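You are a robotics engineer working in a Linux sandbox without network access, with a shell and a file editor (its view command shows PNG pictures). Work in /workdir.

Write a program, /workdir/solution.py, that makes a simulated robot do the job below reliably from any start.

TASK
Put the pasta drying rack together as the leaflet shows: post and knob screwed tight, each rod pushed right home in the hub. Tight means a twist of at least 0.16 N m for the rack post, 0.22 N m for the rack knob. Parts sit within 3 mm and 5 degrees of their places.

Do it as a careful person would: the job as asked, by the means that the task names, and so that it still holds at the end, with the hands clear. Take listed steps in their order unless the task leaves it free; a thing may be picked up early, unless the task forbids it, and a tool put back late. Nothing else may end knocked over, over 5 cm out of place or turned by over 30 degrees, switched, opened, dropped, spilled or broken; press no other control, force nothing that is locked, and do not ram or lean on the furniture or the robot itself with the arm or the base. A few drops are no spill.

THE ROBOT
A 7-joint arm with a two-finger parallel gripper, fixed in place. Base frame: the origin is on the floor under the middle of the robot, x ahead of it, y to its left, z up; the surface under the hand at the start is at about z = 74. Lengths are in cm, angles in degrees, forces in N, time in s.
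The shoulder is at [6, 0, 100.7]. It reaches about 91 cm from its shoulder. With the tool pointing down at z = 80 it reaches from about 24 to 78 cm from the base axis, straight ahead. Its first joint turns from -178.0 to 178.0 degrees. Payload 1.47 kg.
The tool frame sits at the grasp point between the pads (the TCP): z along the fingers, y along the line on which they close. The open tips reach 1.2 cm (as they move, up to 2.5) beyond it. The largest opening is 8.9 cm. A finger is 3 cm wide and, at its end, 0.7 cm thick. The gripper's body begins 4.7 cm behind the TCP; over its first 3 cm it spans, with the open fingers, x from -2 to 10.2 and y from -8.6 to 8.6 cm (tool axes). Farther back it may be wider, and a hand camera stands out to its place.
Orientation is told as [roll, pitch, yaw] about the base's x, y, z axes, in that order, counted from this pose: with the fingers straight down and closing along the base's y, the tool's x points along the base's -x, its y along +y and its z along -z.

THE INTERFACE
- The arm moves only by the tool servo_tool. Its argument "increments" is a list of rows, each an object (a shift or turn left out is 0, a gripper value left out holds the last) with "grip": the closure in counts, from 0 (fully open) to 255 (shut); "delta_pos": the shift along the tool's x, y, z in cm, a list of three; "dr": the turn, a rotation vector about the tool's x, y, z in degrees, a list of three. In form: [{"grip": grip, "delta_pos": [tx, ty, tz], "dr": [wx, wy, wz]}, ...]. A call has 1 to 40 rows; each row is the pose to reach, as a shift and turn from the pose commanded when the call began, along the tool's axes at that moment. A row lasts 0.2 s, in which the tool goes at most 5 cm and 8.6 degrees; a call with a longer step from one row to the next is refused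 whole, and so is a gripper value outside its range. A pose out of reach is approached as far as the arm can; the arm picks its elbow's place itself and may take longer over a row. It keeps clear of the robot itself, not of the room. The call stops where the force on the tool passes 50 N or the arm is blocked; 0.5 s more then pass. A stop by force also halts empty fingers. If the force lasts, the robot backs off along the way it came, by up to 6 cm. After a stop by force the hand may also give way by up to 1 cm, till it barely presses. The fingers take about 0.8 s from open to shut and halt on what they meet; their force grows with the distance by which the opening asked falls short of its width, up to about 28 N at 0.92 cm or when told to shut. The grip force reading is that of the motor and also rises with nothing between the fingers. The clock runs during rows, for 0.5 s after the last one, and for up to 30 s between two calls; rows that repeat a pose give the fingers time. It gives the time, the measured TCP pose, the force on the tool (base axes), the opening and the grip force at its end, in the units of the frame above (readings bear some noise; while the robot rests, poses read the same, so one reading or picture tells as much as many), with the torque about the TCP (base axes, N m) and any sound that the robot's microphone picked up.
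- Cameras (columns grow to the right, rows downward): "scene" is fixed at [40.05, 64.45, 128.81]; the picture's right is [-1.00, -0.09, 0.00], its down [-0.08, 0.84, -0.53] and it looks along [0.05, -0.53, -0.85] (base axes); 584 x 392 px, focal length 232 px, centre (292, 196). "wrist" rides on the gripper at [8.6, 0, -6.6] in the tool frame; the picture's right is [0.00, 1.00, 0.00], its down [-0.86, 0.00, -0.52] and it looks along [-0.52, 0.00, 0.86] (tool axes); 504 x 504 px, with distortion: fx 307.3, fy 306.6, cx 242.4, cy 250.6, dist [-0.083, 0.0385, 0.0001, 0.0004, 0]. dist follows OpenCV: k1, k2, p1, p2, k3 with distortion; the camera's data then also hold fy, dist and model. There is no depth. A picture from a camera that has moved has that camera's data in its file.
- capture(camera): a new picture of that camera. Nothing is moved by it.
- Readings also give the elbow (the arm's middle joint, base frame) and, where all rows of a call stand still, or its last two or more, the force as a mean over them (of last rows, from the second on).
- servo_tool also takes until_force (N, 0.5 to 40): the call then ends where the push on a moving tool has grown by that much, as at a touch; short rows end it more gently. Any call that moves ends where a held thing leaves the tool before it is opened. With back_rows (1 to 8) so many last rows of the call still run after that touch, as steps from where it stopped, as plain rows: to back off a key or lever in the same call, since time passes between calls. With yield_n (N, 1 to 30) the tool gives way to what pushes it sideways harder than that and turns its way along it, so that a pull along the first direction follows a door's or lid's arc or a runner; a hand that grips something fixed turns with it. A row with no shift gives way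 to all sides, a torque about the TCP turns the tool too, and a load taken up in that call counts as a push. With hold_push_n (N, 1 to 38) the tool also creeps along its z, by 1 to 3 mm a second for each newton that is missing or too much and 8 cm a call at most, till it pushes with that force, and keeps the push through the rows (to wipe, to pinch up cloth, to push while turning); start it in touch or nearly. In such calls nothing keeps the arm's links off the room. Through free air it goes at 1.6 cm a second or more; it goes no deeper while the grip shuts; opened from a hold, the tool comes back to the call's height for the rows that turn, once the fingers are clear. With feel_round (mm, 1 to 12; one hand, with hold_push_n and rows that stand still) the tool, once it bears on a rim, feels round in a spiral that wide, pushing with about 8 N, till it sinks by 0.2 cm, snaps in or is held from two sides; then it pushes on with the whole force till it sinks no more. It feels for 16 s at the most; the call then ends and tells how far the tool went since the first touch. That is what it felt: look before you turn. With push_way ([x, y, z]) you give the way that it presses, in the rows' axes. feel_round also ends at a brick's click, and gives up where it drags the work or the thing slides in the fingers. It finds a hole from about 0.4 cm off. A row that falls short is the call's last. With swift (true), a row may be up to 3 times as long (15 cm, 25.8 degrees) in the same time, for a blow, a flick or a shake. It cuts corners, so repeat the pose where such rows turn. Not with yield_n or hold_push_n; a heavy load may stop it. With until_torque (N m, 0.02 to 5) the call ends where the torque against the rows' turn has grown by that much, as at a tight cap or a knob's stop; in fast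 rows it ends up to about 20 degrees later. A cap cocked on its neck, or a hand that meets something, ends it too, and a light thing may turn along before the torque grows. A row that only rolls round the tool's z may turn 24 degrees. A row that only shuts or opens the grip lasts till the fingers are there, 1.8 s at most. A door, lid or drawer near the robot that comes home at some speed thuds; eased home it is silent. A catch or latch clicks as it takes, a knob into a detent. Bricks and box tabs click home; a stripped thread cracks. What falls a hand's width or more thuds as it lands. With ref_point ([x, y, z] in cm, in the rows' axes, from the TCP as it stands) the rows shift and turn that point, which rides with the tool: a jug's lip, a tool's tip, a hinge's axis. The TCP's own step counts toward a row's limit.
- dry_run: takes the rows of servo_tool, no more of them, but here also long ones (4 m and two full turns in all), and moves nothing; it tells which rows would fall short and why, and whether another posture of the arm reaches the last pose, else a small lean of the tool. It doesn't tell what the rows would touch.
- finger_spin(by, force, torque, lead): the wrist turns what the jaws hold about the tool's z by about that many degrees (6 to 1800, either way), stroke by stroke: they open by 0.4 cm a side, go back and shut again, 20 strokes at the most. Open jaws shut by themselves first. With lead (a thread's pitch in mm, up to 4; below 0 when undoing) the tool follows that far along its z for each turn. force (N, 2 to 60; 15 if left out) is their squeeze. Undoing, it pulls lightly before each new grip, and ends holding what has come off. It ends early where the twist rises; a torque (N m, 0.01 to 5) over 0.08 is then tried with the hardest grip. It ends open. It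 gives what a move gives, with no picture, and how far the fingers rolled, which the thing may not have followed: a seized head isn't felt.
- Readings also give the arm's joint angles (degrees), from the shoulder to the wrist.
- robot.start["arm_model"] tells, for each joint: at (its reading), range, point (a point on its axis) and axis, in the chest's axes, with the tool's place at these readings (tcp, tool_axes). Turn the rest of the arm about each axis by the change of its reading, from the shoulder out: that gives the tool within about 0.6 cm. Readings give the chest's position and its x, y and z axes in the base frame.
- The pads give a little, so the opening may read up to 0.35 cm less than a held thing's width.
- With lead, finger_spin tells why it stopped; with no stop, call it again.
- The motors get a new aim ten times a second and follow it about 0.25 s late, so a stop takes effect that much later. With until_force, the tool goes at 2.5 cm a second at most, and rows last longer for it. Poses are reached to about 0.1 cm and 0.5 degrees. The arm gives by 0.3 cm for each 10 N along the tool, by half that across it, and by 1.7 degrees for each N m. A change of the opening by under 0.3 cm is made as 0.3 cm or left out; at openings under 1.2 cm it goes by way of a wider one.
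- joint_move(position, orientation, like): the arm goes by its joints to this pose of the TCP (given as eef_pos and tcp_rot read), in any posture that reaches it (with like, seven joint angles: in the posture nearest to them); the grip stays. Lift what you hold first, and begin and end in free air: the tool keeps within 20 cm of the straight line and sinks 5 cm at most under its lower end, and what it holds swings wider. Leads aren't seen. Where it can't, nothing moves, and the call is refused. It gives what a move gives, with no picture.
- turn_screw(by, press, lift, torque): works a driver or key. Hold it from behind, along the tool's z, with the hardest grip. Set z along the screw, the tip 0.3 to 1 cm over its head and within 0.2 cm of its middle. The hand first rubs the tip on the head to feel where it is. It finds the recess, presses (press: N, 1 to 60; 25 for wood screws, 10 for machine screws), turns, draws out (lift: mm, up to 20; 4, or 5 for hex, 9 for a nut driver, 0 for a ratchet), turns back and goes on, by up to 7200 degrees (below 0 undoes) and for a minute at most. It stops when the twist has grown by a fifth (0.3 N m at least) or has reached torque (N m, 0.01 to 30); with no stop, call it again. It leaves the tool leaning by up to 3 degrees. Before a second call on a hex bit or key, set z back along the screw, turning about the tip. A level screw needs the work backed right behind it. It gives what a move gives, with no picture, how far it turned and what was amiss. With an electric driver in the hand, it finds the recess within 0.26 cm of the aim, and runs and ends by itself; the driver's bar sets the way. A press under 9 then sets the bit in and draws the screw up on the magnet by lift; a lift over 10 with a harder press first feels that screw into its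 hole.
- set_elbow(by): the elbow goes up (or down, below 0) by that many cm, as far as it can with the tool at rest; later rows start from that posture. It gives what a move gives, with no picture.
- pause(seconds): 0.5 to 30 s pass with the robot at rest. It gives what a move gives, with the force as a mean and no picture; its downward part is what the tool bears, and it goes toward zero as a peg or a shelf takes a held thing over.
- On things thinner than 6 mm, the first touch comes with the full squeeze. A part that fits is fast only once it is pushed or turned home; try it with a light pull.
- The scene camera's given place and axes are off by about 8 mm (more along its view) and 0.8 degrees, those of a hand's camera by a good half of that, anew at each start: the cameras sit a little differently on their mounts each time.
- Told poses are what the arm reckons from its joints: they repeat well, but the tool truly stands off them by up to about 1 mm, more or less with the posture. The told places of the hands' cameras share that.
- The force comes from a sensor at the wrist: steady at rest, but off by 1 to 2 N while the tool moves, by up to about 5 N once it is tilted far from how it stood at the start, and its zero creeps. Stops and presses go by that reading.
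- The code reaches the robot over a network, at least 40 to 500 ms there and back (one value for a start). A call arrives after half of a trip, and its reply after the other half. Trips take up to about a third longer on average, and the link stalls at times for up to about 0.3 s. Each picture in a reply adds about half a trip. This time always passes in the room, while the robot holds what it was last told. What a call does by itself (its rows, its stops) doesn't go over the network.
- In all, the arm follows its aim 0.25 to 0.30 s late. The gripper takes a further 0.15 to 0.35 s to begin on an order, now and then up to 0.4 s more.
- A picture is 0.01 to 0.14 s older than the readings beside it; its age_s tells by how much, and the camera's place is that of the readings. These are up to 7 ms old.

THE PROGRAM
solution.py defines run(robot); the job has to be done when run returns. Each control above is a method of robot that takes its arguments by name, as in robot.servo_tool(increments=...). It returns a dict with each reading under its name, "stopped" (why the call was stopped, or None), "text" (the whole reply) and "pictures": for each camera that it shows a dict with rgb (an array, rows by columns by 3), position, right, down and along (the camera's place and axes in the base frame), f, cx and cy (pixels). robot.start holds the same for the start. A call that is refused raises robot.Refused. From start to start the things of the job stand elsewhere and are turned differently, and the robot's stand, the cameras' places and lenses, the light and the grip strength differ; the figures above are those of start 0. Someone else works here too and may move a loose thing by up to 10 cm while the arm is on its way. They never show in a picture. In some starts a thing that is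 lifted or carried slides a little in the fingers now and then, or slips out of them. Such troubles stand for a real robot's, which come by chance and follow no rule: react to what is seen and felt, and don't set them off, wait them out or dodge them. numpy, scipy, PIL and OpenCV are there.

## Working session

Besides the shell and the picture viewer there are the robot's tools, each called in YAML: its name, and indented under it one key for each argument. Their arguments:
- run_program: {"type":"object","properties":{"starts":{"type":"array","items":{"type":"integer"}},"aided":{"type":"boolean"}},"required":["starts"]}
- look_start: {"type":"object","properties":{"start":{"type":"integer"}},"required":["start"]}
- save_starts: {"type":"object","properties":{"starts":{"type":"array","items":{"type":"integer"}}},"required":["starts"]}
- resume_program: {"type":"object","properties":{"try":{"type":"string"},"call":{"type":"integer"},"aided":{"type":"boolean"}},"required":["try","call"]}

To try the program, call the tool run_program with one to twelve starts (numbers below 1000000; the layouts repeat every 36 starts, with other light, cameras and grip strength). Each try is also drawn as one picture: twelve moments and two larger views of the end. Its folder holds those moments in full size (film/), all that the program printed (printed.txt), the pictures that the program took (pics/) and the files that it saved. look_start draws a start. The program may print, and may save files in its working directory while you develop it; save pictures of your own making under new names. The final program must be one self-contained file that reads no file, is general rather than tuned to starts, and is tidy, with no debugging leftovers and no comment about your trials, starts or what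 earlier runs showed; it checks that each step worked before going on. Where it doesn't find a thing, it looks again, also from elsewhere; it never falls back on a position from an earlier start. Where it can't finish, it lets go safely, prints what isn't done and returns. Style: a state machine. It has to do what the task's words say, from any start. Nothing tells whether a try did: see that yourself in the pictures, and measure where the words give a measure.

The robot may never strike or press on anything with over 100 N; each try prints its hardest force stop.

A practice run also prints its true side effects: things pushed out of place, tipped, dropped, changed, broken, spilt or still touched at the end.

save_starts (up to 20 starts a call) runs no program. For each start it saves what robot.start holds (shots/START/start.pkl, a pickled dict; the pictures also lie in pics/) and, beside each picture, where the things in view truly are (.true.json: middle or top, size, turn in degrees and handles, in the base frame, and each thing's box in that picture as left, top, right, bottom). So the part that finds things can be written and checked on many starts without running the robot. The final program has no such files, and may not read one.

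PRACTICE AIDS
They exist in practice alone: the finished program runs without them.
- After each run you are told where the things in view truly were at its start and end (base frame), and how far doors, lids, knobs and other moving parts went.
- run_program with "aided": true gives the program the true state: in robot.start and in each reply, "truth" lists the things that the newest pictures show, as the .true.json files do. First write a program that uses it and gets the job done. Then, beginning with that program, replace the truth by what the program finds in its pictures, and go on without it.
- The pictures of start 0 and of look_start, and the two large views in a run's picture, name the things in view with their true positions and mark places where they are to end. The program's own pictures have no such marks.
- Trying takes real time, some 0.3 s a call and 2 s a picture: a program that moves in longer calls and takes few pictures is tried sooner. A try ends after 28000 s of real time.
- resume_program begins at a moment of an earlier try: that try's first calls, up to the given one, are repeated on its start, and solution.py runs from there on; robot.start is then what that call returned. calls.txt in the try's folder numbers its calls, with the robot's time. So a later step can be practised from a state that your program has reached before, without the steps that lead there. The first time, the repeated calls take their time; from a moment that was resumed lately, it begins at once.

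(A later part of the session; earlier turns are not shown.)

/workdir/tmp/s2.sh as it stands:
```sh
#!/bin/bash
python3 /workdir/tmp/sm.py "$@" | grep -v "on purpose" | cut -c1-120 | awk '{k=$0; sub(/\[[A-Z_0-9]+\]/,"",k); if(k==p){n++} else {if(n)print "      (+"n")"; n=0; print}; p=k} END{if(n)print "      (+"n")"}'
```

run_program:
  starts: [21,23,100,101,102,103,104,105]
  aided: true

```text
start 21: the program ran to its end; ended at 1169 s after 494 calls; force stops 0; side effects: none; picture: runs/027_start21/film.png
truly, at the start (base frame, cm): marble foot middle [44.8, 9.4, 76.5], turned 61.0 degrees; rack hub middle [45.4, -9.3, 77.1], turned 64.0 degrees; drying rod middle [41.5, 57.9, 76.6], turned 116.0 degrees; drying rod middle [43.2, 54.3, 76.6], turned 116.0 degrees; drying rod middle [45.0, 50.7, 76.6], turned 116.0 degrees; drying rod middle [46.7, 47.1, 76.6], turned 116.0 degrees; drying rod middle [48.4, 43.4, 76.6], turned 116.0 degrees; drying rod middle [50.1, 39.8, 76.6], turned 116.0 degrees; rack post middle [55.6, -9.0, 76.4], turned -71.0 degrees; rack knob middle [37.6, -22.7, 75.8], turned -91.0 degrees; rod board middle [45.8, 48.9, 75.3], turned -64.0 degrees
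truly, at the end (base frame, cm): marble foot middle [44.8, 9.4, 76.5], turned 61.0 degrees; rack hub middle [44.8, 9.4, 97.8], turned 80.0 degrees; drying rod middle [46.5, 19.2, 96.6], turned 179.0 degrees; drying rod middle [36.8, 16.1, 96.5], turned -118.0 degrees; drying rod middle [54.1, 12.8, 96.6], turned 119.0 degrees; drying rod middle [35.4, 6.2, 96.7], turned 106.0 degrees; drying rod middle [52.4, 2.8, 96.6], turned 58.0 degrees; drying rod middle [43.1, -0.4, 96.6], turned -1.0 degrees; rack post middle [44.8, 9.4, 89.4], turned 66.0 degrees; rack knob middle [44.8, 9.4, 101.8], turned -55.0 degrees
                                                                                                                                                                                                                                                                                                                                                                                                                                                                                                                                                                                                                                                                                                                                                                                                                                                                                                                                                                                                                                                                                                                                                                                                                                                                                                                                                                                                                                                                                                                                                                                                                                                                                                                                                                                                                                                 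                                                                                                                                                                                                                                                                                                                                                                                                                                                                                                                                                                                                                                                                                                      
END setbacks 3 stack 3 rods 6 t=1168 cpu=77

start 23: the program ran to its end; ended at 1236 s after 560 calls; force stops 0; side effects: none; picture: runs/027_start23/film.png
truly, at the start (base frame, cm): marble foot middle [52.8, -2.1, 76.5], turned 170.0 degrees; rack hub middle [45.7, -31.1, 77.1], turned 153.0 degrees; drying rod middle [38.6, 39.0, 76.6], turned 74.0 degrees; drying rod middle [37.5, 35.2, 76.6], turned 74.0 degrees; drying rod middle [36.5, 31.3, 76.6], turned 74.0 degrees; drying rod middle [35.4, 27.5, 76.6], turned 74.0 degrees; drying rod middle [34.3, 23.6, 76.6], turned 74.0 degrees; drying rod middle [33.2, 19.8, 76.6], turned 74.0 degrees; rack post middle [57.7, -18.4, 75.5], turned 53.0 degrees; rack knob middle [28.6, -37.8, 75.8], turned -122.0 degrees; hub board middle [38.2, -25.2, 75.9], turned -89.0 degrees; pasta rack leaflet middle [74.5, 4.6, 87.3], turned -89.0 degrees
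truly, at the end (base frame, cm): marble foot middle [52.8, -2.1, 76.5], turned 170.0 degrees; rack hub middle [52.8, -2.1, 97.8], turned -156.0 degrees; drying rod middle [53.8, 7.8, 96.6], turned -177.0 degrees; drying rod middle [44.3, 4.0, 96.5], turned -114.0 degrees; drying rod middle [43.6, -5.8, 96.6], turned -60.0 degrees; drying rod middle [61.8, 2.0, 96.6], turned 123.0 degrees; drying rod middle [51.8, -12.0, 96.6], turned 3.0 degrees; drying rod middle [60.9, -7.9, 96.6], turned 63.0 degrees; rack post middle [52.8, -2.1, 89.4], turned -54.0 degrees; rack knob middle [52.8, -2.1, 101.8], turned 172.0 degrees; hub board middle [38.2, -25.2, 75.9], turned -89.0 degrees; pasta rack leaflet middle [74.5, 4.6, 87.3], turned -89.0 degrees; rod board middle [35.9, 29.4, 75.3], turned -106.0 degrees
                                                                                                                                                                                                                                                                                                                                                                                                                                                                                                                                                                                                                                                                                                                                                                                                                                                                                                                                                                                                                                                                                                                                                                                                                                                                                                                                                                                                                                                                                                                                                                                                                                              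                                                                                                                                                                                                                                                                                                                                                                                                                                                                                                                                                                                                                                                                                                                                                                                                                                                                                                         
END setbacks 3 stack 3 rods 6 t=1236 cpu=86

start 100: the program ran to its end; ended at 1247 s after 461 calls; force stops 0; side effects: none; picture: runs/027_start100/film.png
truly, at the start (base frame, cm): marble foot middle [60.7, 19.6, 76.5], turned 38.0 degrees; rack hub middle [51.2, -13.2, 77.1], turned -7.0 degrees; drying rod middle [52.6, 58.8, 76.6], turned 113.0 degrees; drying rod middle [54.2, 55.1, 76.6], turned 113.0 degrees; drying rod middle [55.7, 51.4, 76.6], turned 113.0 degrees; drying rod middle [57.3, 47.8, 76.6], turned 113.0 degrees; drying rod middle [58.8, 44.1, 76.6], turned 113.0 degrees; drying rod middle [60.4, 40.4, 76.6], turned 113.0 degrees; rack post middle [64.7, -7.6, 76.3], turned 41.0 degrees; rack knob middle [46.2, -22.8, 76.7], turned 110.0 degrees; rod board middle [56.5, 49.7, 75.3], turned -67.0 degrees
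truly, at the end (base frame, cm): marble foot middle [60.7, 19.6, 76.5], turned 38.0 degrees; rack hub middle [60.7, 19.6, 97.8], turned 29.0 degrees; drying rod middle [60.9, 29.5, 96.6], turned -173.0 degrees; drying rod middle [51.8, 25.2, 96.5], turned -112.0 degrees; drying rod middle [69.4, 24.3, 96.6], turned 127.0 degrees; drying rod middle [52.0, 14.9, 96.6], turned 110.0 degrees; drying rod middle [69.3, 14.5, 96.6], turned 68.0 degrees; drying rod middle [60.5, 9.7, 96.6], turned 7.0 degrees; rack post middle [60.7, 19.6, 89.4], turned -53.0 degrees; rack knob middle [60.7, 19.6, 101.8], turned 143.0 degrees; rod board middle [56.5, 49.5, 75.3], turned -68.0 degrees
                                                                                                                                                                                                                                                                                                                                                                                                                                                                                                                                                                                                                                                                                                                                                                                                                                                                                                                                                                                                                                                                                                                                                                                                                                                                                                                                                                                                                                                                                                                                                                                                                                                                                                                                                                                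                                                                                                                                                                                                                                                                                                                                                                                                                                                                                                                                                                                                                                                                                                                                                                       
END setbacks 2 stack 3 rods 6 t=1246 cpu=71

start 101: the program ran to its end; ended at 1383 s after 649 calls; force stops 0; side effects: none; picture: runs/027_start101/film.png
truly, at the start (base frame, cm): marble foot middle [49.5, 3.9, 76.5], turned -33.0 degrees; rack hub middle [39.4, -21.6, 77.0], turned -4.0 degrees; drying rod middle [33.7, 42.0, 76.6], turned 117.0 degrees; drying rod middle [35.5, 38.5, 76.6], turned 117.0 degrees; drying rod middle [37.3, 34.9, 76.6], turned 117.0 degrees; drying rod middle [39.1, 31.3, 76.6], turned 117.0 degrees; drying rod middle [40.9, 27.8, 76.6], turned 117.0 degrees; drying rod middle [42.7, 24.2, 76.6], turned 117.0 degrees; rack post middle [56.9, -22.4, 75.5], turned -73.0 degrees; rack knob middle [35.8, -37.8, 75.8], turned 110.0 degrees; rod board middle [38.2, 33.2, 75.3], turned -63.0 degrees; pasta rack leaflet middle [73.2, -6.9, 87.3], turned -90.0 degrees
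truly, at the end (base frame, cm): marble foot middle [49.5, 3.9, 76.5], turned -33.0 degrees; rack hub middle [49.5, 3.9, 97.8], turned 23.0 degrees; drying rod middle [50.7, 13.8, 96.6], turned -178.0 degrees; drying rod middle [41.2, 10.1, 96.6], turned -116.0 degrees; drying rod middle [58.6, 7.8, 96.6], turned 121.0 degrees; drying rod middle [40.3, 0.1, 96.6], turned 104.0 degrees; drying rod middle [57.4, -2.0, 96.6], turned 61.0 degrees; drying rod middle [48.3, -5.9, 96.6], turned 2.0 degrees; rack post middle [49.5, 3.9, 89.4], turned -60.0 degrees; rack knob middle [49.5, 3.9, 101.8], turned 174.0 degrees; rod board middle [38.2, 33.2, 75.3], turned -63.0 degrees
                                                                                                                                                                                                                                                                                                                                                                                                                                                                                                                                                                                                                                                                                                                                                                                                                                                                                                                                                                                                                                                                                                                                                                                                                                                                                                                                                                                                                                                                                                                                                                                                                                                                                                                                                                                    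                                                                                                                                                                                                                                                                                                                                                                                                                                                                                                                                                                                                                                                                                                                                                                  
END setbacks 8 stack 3 rods 6 t=1382 cpu=116

start 102: the program ran to its end; ended at 1468 s after 628 calls; force stops 0; side effects: none; picture: runs/027_start102/film.png
truly, at the start (base frame, cm): marble foot middle [56.1, 11.4, 76.5], turned 45.0 degrees; rack hub middle [44.4, -27.2, 77.1], turned -175.0 degrees; drying rod middle [38.7, 53.9, 76.6], turned 101.0 degrees; drying rod middle [39.5, 50.0, 76.6], turned 101.0 degrees; drying rod middle [40.3, 46.1, 76.6], turned 101.0 degrees; drying rod middle [41.1, 42.2, 76.6], turned 101.0 degrees; drying rod middle [41.9, 38.2, 76.6], turned 101.0 degrees; drying rod middle [42.7, 34.3, 76.6], turned 101.0 degrees; rack post middle [56.7, -20.6, 76.4], turned 137.0 degrees; rack knob middle [48.5, -6.8, 75.8], turned 112.0 degrees; pasta rack leaflet middle [80.0, 9.0, 87.3], turned -90.0 degrees
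truly, at the end (base frame, cm): marble foot middle [56.1, 11.4, 76.5], turned 45.0 degrees; rack hub middle [56.0, 11.4, 97.8], turned -131.0 degrees; drying rod middle [52.9, 20.8, 96.6], turned -153.0 degrees; drying rod middle [45.8, 13.2, 96.5], turned -89.0 degrees; drying rod middle [62.6, 18.8, 96.6], turned 147.0 degrees; drying rod middle [49.5, 3.9, 96.6], turned -33.0 degrees; drying rod middle [65.9, 9.4, 96.6], turned 87.0 degrees; drying rod middle [59.2, 2.0, 96.6], turned 27.0 degrees; rack post middle [56.1, 11.4, 89.4], turned -46.0 degrees; rack knob middle [56.1, 11.4, 101.8], turned 143.0 degrees; rod board middle [40.7, 44.1, 75.3], turned -79.0 degrees
                                                                                                                                                                                                                                                                                                                                                                                                                                                                                                                                                                                                                                                                                                                                                                                                                                                                                                                                                                                                                                                                                                                                                                                                                                                                                                                                                                                                                                                                                                                                                                                                                                                                                                                                                                                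                                                                                                                                                                                                                                                                                                                                                                                                                                                                                                                                                                                                                                                                                                                                                                       
END setbacks 6 stack 3 rods 6 t=1468 cpu=99

start 103: the program ran to its end; ended at 1065 s after 414 calls; force stops 0; side effects: none; picture: runs/027_start103/film.png
truly, at the start (base frame, cm): marble foot middle [51.4, -1.2, 76.5], turned 178.0 degrees; rack hub middle [48.5, -28.4, 77.1], turned -62.0 degrees; drying rod middle [54.4, 36.3, 76.6], turned 67.0 degrees; drying rod middle [52.9, 32.6, 76.6], turned 67.0 degrees; drying rod middle [51.3, 28.9, 76.6], turned 67.0 degrees; drying rod middle [49.8, 25.2, 76.6], turned 67.0 degrees; drying rod middle [48.2, 21.6, 76.6], turned 67.0 degrees; drying rod middle [46.7, 17.9, 76.6], turned 67.0 degrees; rack post middle [63.2, -21.8, 76.3], turned -45.0 degrees; rack knob middle [36.0, -23.2, 76.7], turned -8.0 degrees; rod board middle [50.6, 27.2, 75.3], turned -113.0 degrees
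truly, at the end (base frame, cm): marble foot middle [51.4, -1.2, 76.5], turned 178.0 degrees; rack hub middle [51.4, -1.2, 97.8], turned -28.0 degrees; drying rod middle [51.1, 8.7, 96.6], turned -169.0 degrees; drying rod middle [60.1, 4.3, 96.6], turned 132.0 degrees; drying rod middle [42.6, 3.5, 96.6], turned -110.0 degrees; drying rod middle [42.9, -6.2, 96.6], turned -51.0 degrees; drying rod middle [60.1, -5.9, 96.6], turned 70.0 degrees; drying rod middle [51.8, -11.1, 96.6], turned 11.0 degrees; rack post middle [51.4, -1.2, 89.4], turned 57.0 degrees; rack knob middle [51.4, -1.2, 101.8], turned 28.0 degrees; pasta rack leaflet middle [81.9, 13.5, 87.3], turned -91.0 degrees; rod board middle [50.5, 27.0, 75.3], turned -113.0 degrees
                                                                                                                                                                                                                                                                                                                                                                                                                                                                                                                                                                                                                                                                                                                                                                                                                                                                                                                                                                                                                                                                                                                                                                                                                                                                                                                                                                                                                                                                                                                                                                                                                                                                                                           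                                                                                                                                                                                                                                                                                                                                                                                                                                                                                                                                                                                                                                                                                                                                                                                                                                            
END setbacks 1 stack 3 rods 6 t=1064 cpu=57

start 104: the program ran to its end; ended at 1023 s after 419 calls; force stops 0; side effects: none; picture: runs/027_start104/film.png
truly, at the start (base frame, cm): marble foot middle [58.6, 8.8, 76.5], turned 35.0 degrees; rack hub middle [58.5, -17.2, 76.9], turned -64.0 degrees; drying rod middle [59.4, 48.5, 76.6], turned 109.0 degrees; drying rod middle [60.7, 44.7, 76.6], turned 109.0 degrees; drying rod middle [62.0, 40.9, 76.6], turned 109.0 degrees; drying rod middle [63.4, 37.1, 76.6], turned 109.0 degrees; drying rod middle [64.7, 33.4, 76.6], turned 109.0 degrees; drying rod middle [66.0, 29.6, 76.6], turned 109.0 degrees; rack post middle [67.7, -14.7, 76.1], turned 135.0 degrees; rack knob middle [45.8, -27.2, 76.7], turned -110.0 degrees; rod board middle [62.7, 39.1, 75.3], turned -71.0 degrees
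truly, at the end (base frame, cm): marble foot middle [58.6, 8.8, 76.5], turned 35.0 degrees; rack hub middle [58.6, 8.8, 97.8], turned -142.0 degrees; drying rod middle [57.5, 18.6, 96.6], turned -166.0 degrees; drying rod middle [66.9, 15.0, 96.5], turned 137.0 degrees; drying rod middle [49.4, 12.7, 96.6], turned -105.0 degrees; drying rod middle [67.7, 5.0, 96.6], turned 75.0 degrees; drying rod middle [50.5, 2.8, 96.6], turned -45.0 degrees; drying rod middle [59.8, -1.1, 96.6], turned 15.0 degrees; rack post middle [58.6, 8.8, 89.4], turned 118.0 degrees; rack knob middle [58.6, 8.8, 101.8], turned -69.0 degrees; hub board middle [57.3, -24.7, 75.9], turned -95.0 degrees
                                                                                                                                                                                                                                                                                                                                                                                                                                                                                                                                                                                                                                                                                                                                                                                                                                                                                                                                                                                                                                                                                                                                                                                                                                                                                                                                                                                                                                                                                                                                                                                                                                                                                                                                                                                 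                                                                                                                                                                                                                                                                                                                                                                                                                                                                                                                                                                                                                                                                                                                                                                      
END setbacks 0 stack 3 rods 6 t=1022 cpu=51

start 105: the program ran to its end; ended at 928 s after 398 calls; force stops 0; side effects: none; picture: runs/027_start105/film.png
truly, at the start (base frame, cm): marble foot middle [50.5, 8.2, 76.5], turned -24.0 degrees; rack hub middle [50.8, -29.0, 77.1], turned -177.0 degrees; drying rod middle [52.6, 47.8, 76.6], turned 117.0 degrees; drying rod middle [54.4, 44.2, 76.6], turned 117.0 degrees; drying rod middle [56.2, 40.7, 76.6], turned 117.0 degrees; drying rod middle [58.0, 37.1, 76.6], turned 117.0 degrees; drying rod middle [59.8, 33.5, 76.6], turned 117.0 degrees; drying rod middle [61.7, 30.0, 76.6], turned 117.0 degrees; rack post middle [67.2, -20.5, 76.4], turned 129.0 degrees; rack knob middle [38.4, -17.9, 75.8], turned -88.0 degrees; rod board middle [57.1, 39.0, 75.3], turned -63.0 degrees
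truly, at the end (base frame, cm): marble foot middle [50.5, 8.2, 76.5], turned -24.0 degrees; rack hub middle [50.4, 8.2, 97.8], turned -132.0 degrees; drying rod middle [47.4, 17.6, 96.6], turned -153.0 degrees; drying rod middle [57.3, 15.9, 96.6], turned 148.0 degrees; drying rod middle [60.1, 6.1, 96.6], turned 87.0 degrees; drying rod middle [40.7, 10.3, 96.6], turned -93.0 degrees; drying rod middle [53.6, -1.6, 96.6], turned 28.0 degrees; drying rod middle [43.8, 0.8, 96.6], turned -33.0 degrees; rack post middle [50.5, 8.2, 89.4], turned 65.0 degrees; rack knob middle [50.5, 8.2, 101.8], turned -50.0 degrees; rod board middle [57.1, 38.9, 75.3], turned -63.0 degrees; pasta rack leaflet middle [89.8, 0.4, 87.3], turned -76.0 degrees
                                                                                                                                                                                                                                                                                                                                                                                                                                                                                                                                                                                                                                                                                                                                                                                                                                                                                                                                                                                                                                                                                                                                                                                                                                                                                                                                                                                                                                                                                                                                                                                                                                                                                                                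                                                                                                                                                                                                                                                                                                                                                                                                                                                                                                                                                                                                                                                                                                                                                                                                                                        
END setbacks 1 stack 3 rods 6 t=928 cpu=53
```

```bash
cd /workdir; tmp/s2.sh 027 2>&1 | cut -c1-150 | head -120
```

```text
027_start21 ['END setbacks 3 stack 3 rods 6 t=1168 cpu=77'] DONE
  [MOUNT203] DROP pulled out 0.35
  [MOUNT278] DROP pulled out 0.9
  [PUSH_H325] PUSH_HOME call 325 t=815 cpu=41
  [PUSH_H345] PUSH_HOME call 345 t=857 cpu=45
  [PUSH_H365] PUSH_HOME call 365 t=901 cpu=48
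  [PUSH_H365] a rod still stands out of its hole
  [PUSH_H399] PUSH_HOME call 399 t=967 cpu=56
  [PUSH_H399] a rod still stands out of its hole
  [PUSH_H433] PUSH_HOME call 433 t=1036 cpu=64
  [PUSH_H433] a rod still stands out of its hole
  [PUSH_H474] PUSH_HOME call 474 t=1127 cpu=74
027_start23 ['END setbacks 3 stack 3 rods 6 t=1236 cpu=86'] DONE
  [LOCATE101] plan aside grip [1.64 0.   0.96] lean 115 open 5.0 cost 1.2 2.5 0.2 [ -3  5
  [LOCATE125] plan aside grip [1.38 0.   4.14] lean 40 open 5.0 cost 1.1 1.8 1.3 [ -91   
  [MOUNT254] DROP pulled out 0.35
  [MOUNT327] DROP pulled out 0.9
  [PUSH_H379] PUSH_HOME call 379 t=880 cpu=52
  [PUSH_H405] PUSH_HOME call 405 t=935 cpu=55
  [PUSH_H431] PUSH_HOME call 431 t=989 cpu=58
  [PUSH_H431] a rod still stands out of its hole
  [PUSH_H465] PUSH_HOME call 465 t=1053 cpu=66
  [PUSH_H465] a rod still stands out of its hole
  [PUSH_H499] PUSH_HOME call 499 t=1117 cpu=75
  [PUSH_H499] a rod still stands out of its hole
  [PUSH_H539] PUSH_HOME call 539 t=1192 cpu=83
027_start100 ['END setbacks 2 stack 3 rods 6 t=1246 cpu=71'] DONE
  [MOUNT203] DROP pulled out 0.35
  [MOUNT278] DROP pulled out 0.9
  [PUSH_H324] PUSH_HOME call 324 t=917 cpu=43
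  [PUSH_H345] PUSH_HOME call 345 t=970 cpu=46
  [PUSH_H366] PUSH_HOME call 366 t=1021 cpu=50
  [PUSH_H366] a rod still stands out of its hole
  [PUSH_H400] PUSH_HOME call 400 t=1099 cpu=58
  [PUSH_H400] a rod still stands out of its hole
  [SURVEY409] posture [ -69.    1.   -0.   85.   22.  107. -117.] -> [-38.8, 0.7, -30.3, 85.0, 22.6, 106.6, -117.1]
  [PUSH_H441] PUSH_HOME call 441 t=1197 cpu=68
027_start101 ['END setbacks 8 stack 3 rods 6 t=1382 cpu=116'] DONE
  [PICK79] the hub isn't where it was seen
  [MOUNT227] DROP pulled out 0.35
  [MOUNT299] DROP pulled out 0.9
  [PUSH_H345] PUSH_HOME call 345 t=800 cpu=52
  [PUSH_H365] PUSH_HOME call 365 t=840 cpu=55
  [PUSH_H385] PUSH_HOME call 385 t=880 cpu=57
  [PUSH_H385] a rod still stands out of its hole
  [PUSH_H419] PUSH_HOME call 419 t=945 cpu=65
  [PUSH_H419] a rod still stands out of its hole
  [PUSH_H453] PUSH_HOME call 453 t=1005 cpu=72
  [PUSH_H453] a rod still stands out of its hole
  [PUSH_H487] PUSH_HOME call 487 t=1072 cpu=80
  [PUSH_H487] a rod still stands out of its hole
  [PUSH_H521] PUSH_HOME call 521 t=1140 cpu=88
  [PUSH_H521] a rod still stands out of its hole
  [PUSH_H555] PUSH_HOME call 555 t=1203 cpu=96
  [PUSH_H555] a rod still stands out of its hole
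  [PUSH_H589] PUSH_HOME call 589 t=1267 cpu=105
  [PUSH_H589] a rod still stands out of its hole
  [PUSH_H629] PUSH_HOME call 629 t=1344 cpu=114
027_start102 ['END setbacks 6 stack 3 rods 6 t=1468 cpu=99'] DONE
  [MOUNT36] pushed post short 0.73 x6
  [MOUNT245] DROP pulled out 0.35
  [MOUNT315] DROP pulled out 0.9
  [PUSH_H363] PUSH_HOME call 363 t=893 cpu=43
  [PUSH_H384] PUSH_HOME call 384 t=940 cpu=47
  [PUSH_H404] PUSH_HOME call 404 t=984 cpu=49
  [PUSH_H424] PUSH_HOME call 424 t=1027 cpu=50
  [PUSH_H424] a rod still stands out of its hole
  [PUSH_H458] PUSH_HOME call 458 t=1100 cpu=58
  [PUSH_H458] a rod still stands out of its hole
  [PUSH_H492] PUSH_HOME call 492 t=1170 cpu=66
  [PUSH_H492] a rod still stands out of its hole
  [PUSH_H526] PUSH_HOME call 526 t=1243 cpu=73
  [PUSH_H526] a rod still stands out of its hole
  [PUSH_H560] PUSH_HOME call 560 t=1315 cpu=82
  [PUSH_H560] a rod still stands out of its hole
  [PUSH_H594] PUSH_HOME call 594 t=1395 cpu=91
  [PUSH_H594] a rod still stands out of its hole
027_start103 ['END setbacks 1 stack 3 rods 6 t=1064 cpu=57'] DONE
  [MOUNT202] DROP pulled out 0.35
  [MOUNT274] DROP pulled out 0.9
  [PUSH_H320] PUSH_HOME call 320 t=848 cpu=40
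  [PUSH_H340] PUSH_HOME call 340 t=895 cpu=42
  [PUSH_H360] PUSH_HOME call 360 t=942 cpu=45
  [PUSH_H380] PUSH_HOME call 380 t=988 cpu=48
  [PUSH_H380] a rod still stands out of its hole
027_start104 ['END setbacks 0 stack 3 rods 6 t=1022 cpu=51'] DONE
  [MOUNT206] DROP pulled out 0.35
  [MOUNT257] pushed rod short 2.36 x2
  [MOUNT292] DROP pulled out 0.9
  [PUSH_H345] PUSH_HOME call 345 t=863 cpu=38
  [PUSH_H372] PUSH_HOME call 372 t=921 cpu=44
  [PUSH_H392] PUSH_HOME call 392 t=965 cpu=46
027_start105 ['END setbacks 1 stack 3 rods 6 t=928 cpu=53'] DONE
  [MOUNT205] DROP pulled out 0.35
  [MOUNT278] DROP pulled out 0.9
  [MOUNT302] load moved [ 0.05 -0.01  0.7 ] 0.6 deg
  [PUSH_H324] PUSH_HOME call 324 t=776 cpu=38
  [PUSH_H344] PUSH_HOME call 344 t=817 cpu=41
  [PUSH_H364] PUSH_HOME call 364 t=860 cpu=44
  [PUSH_H364] a rod still stands out of its hole
```

```bash
cd /workdir && for s in 100 104; do awk '/^INSPECT/{f=1} f' runs/027_start$s/printed.txt | grep -v "jm \[" | cut -c1-170 | grep -v "track rod" | head -48; echo; done
```

```text
INSPECT call 311 t=886 cpu=42
    fit rod v95 s0.98 [69.43 24.12 96.6 ] tilt 92.2 az 27.6 err [-0.07  0.02  0.  ] tilt 92 yaw 126
    fit rod v95 s0.91 [61.1 29.5 96.6] tilt 92.2 az 87.6 err [ 0. -0. -0.] tilt 92 yaw -174
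PUSH_HOME call 324 t=917 cpu=43
    #329 [51.56, 25.44, 97.8] F [-0.5, 0.6, 0.5] gap 0.97 ["stopped in row 4: touch 
INSPECT call 331 t=937 cpu=45
    fit rod v101 s0.97 [69.44 24.1  96.6 ] tilt 92.1 az 27.7 err [-0.06  0.    0.  ] tilt 92 yaw 126
    fit rod v101 s0.88 [61.11 29.49 96.6 ] tilt 92.2 az 87.5 err [ 0.01 -0.01 -0.  ] tilt 92 yaw -174
PUSH_HOME call 345 t=970 cpu=46
    #350 [51.7, 25.4, 97.79] F [-0.4, 0.1, 0.2] gap 0.97 ["stopped in row 5: touch 
INSPECT call 352 t=989 cpu=49
    fit rod v107 s0.98 [69.45 24.13 96.6 ] tilt 92.2 az 27.9 err [-0.05 -0.07 -0.  ] tilt 92 yaw 126
    fit rod v107 s0.90 [61.07 29.49 96.59] tilt 92.2 az 87.7 err [-0.03 -0.01 -0.01] tilt 92 yaw -174
    fit rod v107 s0.92 [52.03 25.2  96.58] tilt 92.2 az 146.7 err [ 0.33 -0.1   0.08] tilt 93 yaw -110
PUSH_HOME call 366 t=1021 cpu=50
    #371 [51.84, 25.24, 97.82] F [0.3, 0.1, 0.2] gap 0.97 ["stopped in row 6: touch 
PUSH_HOME: a rod still stands out of its hole
RECOVER call 373 t=1041 cpu=52
SURVEY call 375 t=1045 cpu=52
    fit foot v116 s0.97 [60.74 19.57 76.5 ] tilt 0.0 az 48.6 err [ 0.04 -0.03  0.  ] tilt 0
TAKE_STOCK call 388 t=1069 cpu=57
INSPECT call 388 t=1069 cpu=57
    fit rod v119 s0.99 [69.39 24.21 96.6 ] tilt 92.2 az 28.3 err [-0.11  0.01 -0.  ] tilt 92 yaw 127
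    fit rod v119 s0.93 [61.02 29.5  96.6 ] tilt 92.2 az 88.0 err [ 0.02 -0.   -0.  ] tilt 92 yaw -173
PUSH_HOME call 400 t=1099 cpu=58
    #405 [51.83, 25.27, 97.79] F [-0.3, 0.2, -0.2] gap 0.97 ["stopped in row 5: touch 
PUSH_HOME: a rod still stands out of its hole
RECOVER call 407 t=1117 cpu=60
SURVEY call 409 t=1121 cpu=60
    posture [ -69.    1.   -0.   85.   22.  107. -117.] -> [-38.8, 0.7, -30.3, 85.0, 22.6, 106.6, -117.1]
    fit foot v128 s0.97 [60.73 19.57 76.5 ] tilt 0.0 az 28.2 err [ 0.03 -0.03 -0.  ] tilt 0
TAKE_STOCK call 422 t=1151 cpu=66
INSPECT call 422 t=1151 cpu=66
    fit rod v131 s0.90 [69.37 24.19 96.6 ] tilt 92.2 az 28.3 err [-0.03 -0.01  0.  ] tilt 92 yaw 127
    fit rod v131 s0.98 [61.01 29.47 96.6 ] tilt 92.1 az 88.1 err [ 0.01 -0.03  0.  ] tilt 92 yaw -173
    fit rod v131 s0.95 [52.02 25.18 96.59] tilt 92.2 az 146.6 err [ 0.12 -0.02  0.09] tilt 93 yaw -112
    fit rod v134 s0.86 [52.01 25.2  96.57] tilt 92.3 az 146.7 err [ 0.11 -0.    0.07] tilt 93 yaw -112
    fit rod v131 s0.97 [51.92 14.99 96.6 ] tilt 92.1 az -152.4 err [ 0.02 -0.01  0.  ] tilt 92 yaw 109
    fit rod v131 s0.99 [60.38  9.82 96.61] tilt 92.1 az -92.0 err [-0.02  0.12  0.01] tilt 92 yaw 7
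    fit rod v131 s0.89 [69.37 14.35 96.59] tilt 92.2 az -30.5 err [-0.13 -0.05 -0.01] tilt 93 yaw 70
    fit rod v137 s0.95 [69.53 14.38 96.59] tilt 92.2 az -30.3 err [ 0.03 -0.02 -0.01] tilt 93 yaw 70
PUSH_HOME call 441 t=1197 cpu=68
    #446 [69.24, 14.38, 98.0] F [-0.4, 0.0, -0.2] gap 0.97 ["stopped in row 6: touch 
INSPECT call 448 t=1219 cpu=70
    fit rod v140 s0.99 [69.36 24.27 96.61] tilt 92.2 az 28.7 err [-0.04 -0.03  0.01] tilt 92 yaw 127
    fit rod v140 s0.94 [60.96 29.51 96.6 ] tilt 92.2 az 88.4 err [ 0.06  0.01 -0.  ] tilt 92 yaw -173
    fit rod v143 s0.96 [51.96 25.12 96.57] tilt 92.3 az 147.2 err [ 0.16 -0.08  0.07] tilt 93 yaw -112
    fit rod v140 s0.98 [51.99 14.91 96.6 ] tilt 92.2 az -151.9 err [-0.01  0.01  0.  ] tilt 92 yaw 110

INSPECT call 331 t=836 cpu=37
    fit rod v97 s0.89 [67.74  4.99 96.62] tilt 92.1 az -23.1 err [ 0.04 -0.01  0.02] tilt 92 yaw 75
PUSH_HOME call 345 t=863 cpu=38
    #350 [66.28, 14.62, 97.97] F [-0.6, -0.1, -0.7] gap 0.96 ["stopped in row 4: touch 
INSPECT call 352 t=882 cpu=41
    fit rod v103 s0.92 [67.68  4.98 96.61] tilt 92.1 az -23.1 err [-0.02 -0.02  0.01] tilt 92 yaw 75
    fit rod v103 s0.79 [66.85 15.09 96.58] tilt 92.2 az 36.4 err [-0.25 -0.11  0.08] tilt 93 yaw 139
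    fit rod v106 s0.59 [66.73 15.   96.6 ] tilt 92.2 az 36.6 err [-0.37 -0.2   0.1 ] tilt 93 yaw 139
    fit rod v103 s0.97 [57.49 18.5  96.63] tilt 92.1 az 95.8 err [-0.01 -0.1   0.03] tilt 92 yaw -166
    fit rod v103 s0.87 [49.53 12.72 96.6 ] tilt 92.2 az 156.4 err [0.13 0.02 0.  ] tilt 92 yaw -105
    fit rod v103 s0.85 [50.44  2.78 96.59] tilt 92.2 az -144.2 err [ 0.04  0.08 -0.01] tilt 93 yaw -45
    fit rod v109 s0.79 [50.44  2.75 96.6 ] tilt 92.3 az -144.4 err [ 0.04  0.05 -0.  ] tilt 93 yaw -45
PUSH_HOME call 372 t=921 cpu=44
    #377 [50.56, 2.67, 98.01] F [-0.5, 0.2, -0.5] gap 0.96 ["stopped in row 4: touch 
INSPECT call 379 t=942 cpu=45
    fit rod v112 s0.91 [67.72  4.97 96.62] tilt 92.1 az -23.1 err [ 0.02 -0.03  0.02] tilt 92 yaw 75
PUSH_HOME call 392 t=965 cpu=46
    #397 [66.23, 14.47, 97.9] F [0.5, 0.9, -0.8] gap 0.96 ["stopped in row 5: touch 
INSPECT call 399 t=984 cpu=48
    fit rod v118 s0.89 [67.73  4.99 96.62] tilt 92.1 az -23.0 err [ 0.03 -0.01  0.02] tilt 92 yaw 75
    fit rod v118 s0.80 [66.87 14.98 96.6 ] tilt 92.1 az 36.0 err [-0.03 -0.02  0.1 ] tilt 93 yaw 137
    fit rod v121 s0.87 [66.96 15.03 96.59] tilt 92.2 az 36.2 err [0.06 0.03 0.09] tilt 93 yaw 137
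    fit rod v118 s0.91 [57.5  18.57 96.62] tilt 92.1 az 95.9 err [-0.   -0.03  0.02] tilt 92 yaw -166
    fit rod v118 s0.90 [49.51 12.71 96.61] tilt 92.2 az 156.5 err [0.11 0.01 0.01] tilt 92 yaw -105
    fit rod v118 s0.91 [50.54  2.83 96.61] tilt 92.2 az -144.3 err [0.04 0.03 0.01] tilt 93 yaw -45
    fit rod v124 s0.88 [50.51  2.82 96.61] tilt 92.3 az -144.4 err [0.01 0.02 0.01] tilt 93 yaw -45
    fit rod v118 s0.99 [59.82 -0.98 96.62] tilt 92.1 az -83.5 err [0.02 0.12 0.02] tilt 92 yaw 15
The rack is put together.
                                                                                                                                                                          
END setbacks 0 stack 3 rods 6 t=1022 cpu=51
```

```bash
cd /workdir && grep -v "jm \[" runs/027_start102/printed.txt | cut -c1-150 | awk '/^MOUNT call 36/,/^LOCATE/' | grep -v "fit foot" | head -50; echo; grep -v "jm \[" runs/027_start105/printed.txt | cut -c1-150 | awk '/^MOUNT call 302/,/^INSPECT/' | grep -v "fit foot\|fit post\|fit hub"; echo;  grep -v "jm \[" runs/027_start104/printed.txt | cut -c1-150 | awk '/^MOUNT call 257/,/^LOCATE/' | grep -v "fit foot\|fit post\|fit hub"
```

```text
MOUNT call 36 t=80 cpu=24
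    fit post v16 s0.67 [56.05 11.48 93.8 ] tilt 0.2 az 0.6 err [ 0.15 -0.22 -0.1 ] tilt 2
    track post v16 s0.91 [55.7  12.06 93.69] tilt 1.7 az 118.4 err [-0.2   0.36 -0.21] tilt 2
      load moved [-0.15 -0.    0.4 ] 1.5 deg
    fit post v17 s0.83 [55.99 11.37 91.39] tilt 0.2 az -59.2 err [-0.21  0.37 -0.11] tilt 0
    track post v17 s0.73 [56.   11.35 91.37] tilt 0.3 az -61.0 err [-0.2   0.35 -0.13] tilt 0
      load moved [0.05 0.   0.02] 0.0 deg
    #43 [57.05, 9.76, 84.91] F [0.1, 0.4, 0.4] gap 2.96 ["stopped in row 12: touch 
    #44 [57.05, 9.76, 84.91] F [0.0, 0.5, 0.6] gap 2.96 ["stopped in row 4: touch 
    pushed post short 0.73
    fit post v18 s0.80 [56.22 11.3  91.46] tilt 0.2 az -60.0 err [-0.28  0.4  -0.14] tilt 0
    track post v18 s0.80 [56.27 11.21 91.46] tilt 0.7 az -63.0 err [-0.23  0.31 -0.14] tilt 0
      load moved [0.01 0.   0.  ] 0.0 deg
    #49 [57.11, 9.54, 84.91] F [0.4, 0.0, 0.4] gap 2.96 ["stopped in row 12: touch 
    #50 [57.07, 9.57, 84.93] F [-0.1, 0.5, 0.6] gap 2.96 ["stopped in row 3: touch 
    pushed post short 0.72
    fit post v19 s0.89 [56.04 11.58 91.5 ] tilt 0.3 az -74.6 err [-0.26  0.38 -0.2 ] tilt 0
      load moved [-0.03 -0.    0.  ] 0.0 deg
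    #55 [56.94, 9.9, 84.92] F [0.1, 0.4, 0.7] gap 2.96 ["stopped in row 12: touch 
    #56 [56.94, 9.9, 84.92] F [0.1, 0.4, 0.6] gap 2.96 ["stopped in row 4: touch 
    pushed post short 0.75
    fit post v20 s0.76 [55.96 11.44 91.43] tilt 0.5 az 100.4 err [-0.24  0.34 -0.17] tilt 1
    track post v20 s0.76 [55.96 11.42 91.43] tilt 0.4 az 96.4 err [-0.24  0.32 -0.17] tilt 1
      load moved [0.01 0.   0.  ] 0.0 deg
    #61 [56.87, 9.66, 84.92] F [-0.3, 0.3, 0.5] gap 2.96 ["stopped in row 11: touch 
    #62 [56.87, 9.66, 84.92] F [0.0, 0.5, 0.6] gap 2.96 ["stopped in row 4: touch 
    pushed post short 0.74
    fit post v21 s0.77 [56.14 11.43 91.49] tilt 0.3 az -81.1 err [-0.26  0.43 -0.11] tilt 0
    track post v21 s0.74 [56.16 11.39 91.5 ] tilt 0.5 az -72.3 err [-0.24  0.39 -0.1 ] tilt 0
      load moved [-0.01 -0.   -0.  ] 0.0 deg
    #67 [57.23, 9.85, 84.91] F [-0.2, 0.2, 0.5] gap 2.96 ["stopped in row 11: touch 
    #68 [57.23, 9.84, 84.91] F [0.1, 0.7, 0.5] gap 2.96 ["stopped in row 4: touch 
    pushed post short 0.74
    fit post v22 s0.78 [56.11 11.14 91.44] tilt 0.4 az 170.3 err [-0.29  0.34 -0.16] tilt 1
    track post v22 s0.78 [56.1  11.15 91.43] tilt 0.5 az 155.4 err [-0.3   0.35 -0.17] tilt 1
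      load moved [ 0.02 -0.   -0.  ] 0.0 deg
    #73 [57.25, 9.48, 84.92] F [-0.1, 0.3, 0.7] gap 2.96 ["stopped in row 11: touch 
    #74 [57.25, 9.48, 84.92] F [0.0, 0.4, 0.7] gap 2.96 ["stopped in row 4: touch 
    pushed post short 0.74
    fit post v23 s0.69 [55.92 11.67 91.42] tilt 0.4 az 25.1 err [-0.28  0.37 -0.18] tilt 1
    track post v23 s0.74 [55.95 11.62 91.4 ] tilt 0.6 az -21.3 err [-0.25  0.32 -0.2 ] tilt 1
      load moved [-0.   -0.    0.01] 0.0 deg
    #79 [56.82, 10.13, 84.73] F [-0.4, 0.2, -0.9] gap 2.96 ["stopped in row 13: touch 
    #80 [56.81, 10.15, 84.65] F [-2.4, 1.1, -1.0] gap 2.96 ["stopped in row 3: touch 
    #81 [56.83, 10.18, 84.42] F [-2.6, 1.4, -1.8] gap 2.96 ["stopped in row 5: touch 
    #82 [56.82, 10.15, 84.37] F [-0.8, 0.8, -1.4] gap 2.96 ["stopped in row 5: touch 
    pushed post short 0.19
    track post v24 s0.80 [56.05 11.37 89.87] tilt 0.1 az 31.0 err [-0.05 -0.03 -0.03] tilt 0
TIGHTEN call 85 t=156 cpu=27
    fit post v25 s0.52 [55.77 11.32 89.37] tilt 0.0 az -152.5 err [-0.33 -0.08 -0.53] tilt 0

MOUNT call 302 t=733 cpu=36
    fit rod v90 s0.77 [46.16 21.39 99.75] tilt 90.8 az 107.7 err [-0.04 -0.11  0.55] tilt 90 yaw -163
    track rod v90 s0.94 [46.15 21.42 99.16] tilt 89.6 az 107.6 err [-0.05 -0.08 -0.04] tilt 90 yaw -163
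      load moved [ 0.05 -0.01  0.7 ] 0.6 deg
    fit rod v91 s0.94 [46.42 20.85 96.92] tilt 90.1 az 107.6 err [ 0.02 -0.05  0.02] tilt 90 yaw -161
      load moved [ 0. -0.  0.] 0.0 deg
    #308 [47.47, 17.55, 98.84] F [-0.6, 1.0, -0.4] gap 0.96 ["stopped in row 39: touch 
    pushed rod short -0.06
    track rod v92 s0.90 [47.44 17.57 96.62] tilt 92.0 az 107.7 err [ 0.04 -0.03  0.02] tilt 92 yaw -154
INSPECT call 311 t=750 cpu=36

MOUNT call 257 t=690 cpu=33
    fit rod v74 s0.99 [45.86 14.23 99.86] tilt 90.3 az 156.8 err [-0.04  0.03 -0.04] tilt 90 yaw -112
      load moved [-0.   -0.01 -0.01] 0.1 deg
    fit rod v75 s0.97 [46.42 14.03 96.86] tilt 90.3 az 156.8 err [ 0.02  0.03 -0.04] tilt 90 yaw -112
      load moved [ 0. -0. -0.] 0.0 deg
    #264 [47.33, 13.54, 98.23] F [0.1, 0.3, -0.7] gap 0.96 ["stopped in row 13: touch 
    #265 [47.31, 13.52, 98.21] F [-0.9, -0.3, -0.7] gap 0.96 ["stopped in row 3: touch 
    pushed rod short 2.36
    fit rod v76 s0.97 [46.44 13.99 96.72] tilt 90.2 az 156.9 err [ 0.04 -0.01 -0.08] tilt 90 yaw -112
      load moved [ 0.   -0.01 -0.  ] 0.0 deg
    #270 [47.17, 13.72, 98.08] F [-0.5, 0.6, -0.8] gap 0.96 ["stopped in row 11: touch 
    #271 [47.19, 13.7, 98.09] F [-0.4, 0.4, -0.8] gap 0.96 ["stopped in row 4: touch 
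    pushed rod short 2.53
    fit rod v77 s0.98 [46.42 14.   97.09] tilt 89.8 az 156.9 err [ 0.02  0.   -0.01] tilt 90 yaw -114
      load moved [-0. -0.  0.] 0.0 deg
    #276 [49.43, 12.67, 98.32] F [0.4, 0.1, -1.6] gap 0.96 ["stopped in row 35: touch 
    pushed rod short 0.07
    track rod v78 s0.86 [49.43 12.66 96.62] tilt 92.2 az 156.5 err [ 0.03 -0.04  0.02] tilt 92 yaw -105
LOCATE call 279 t=729 cpu=34
```

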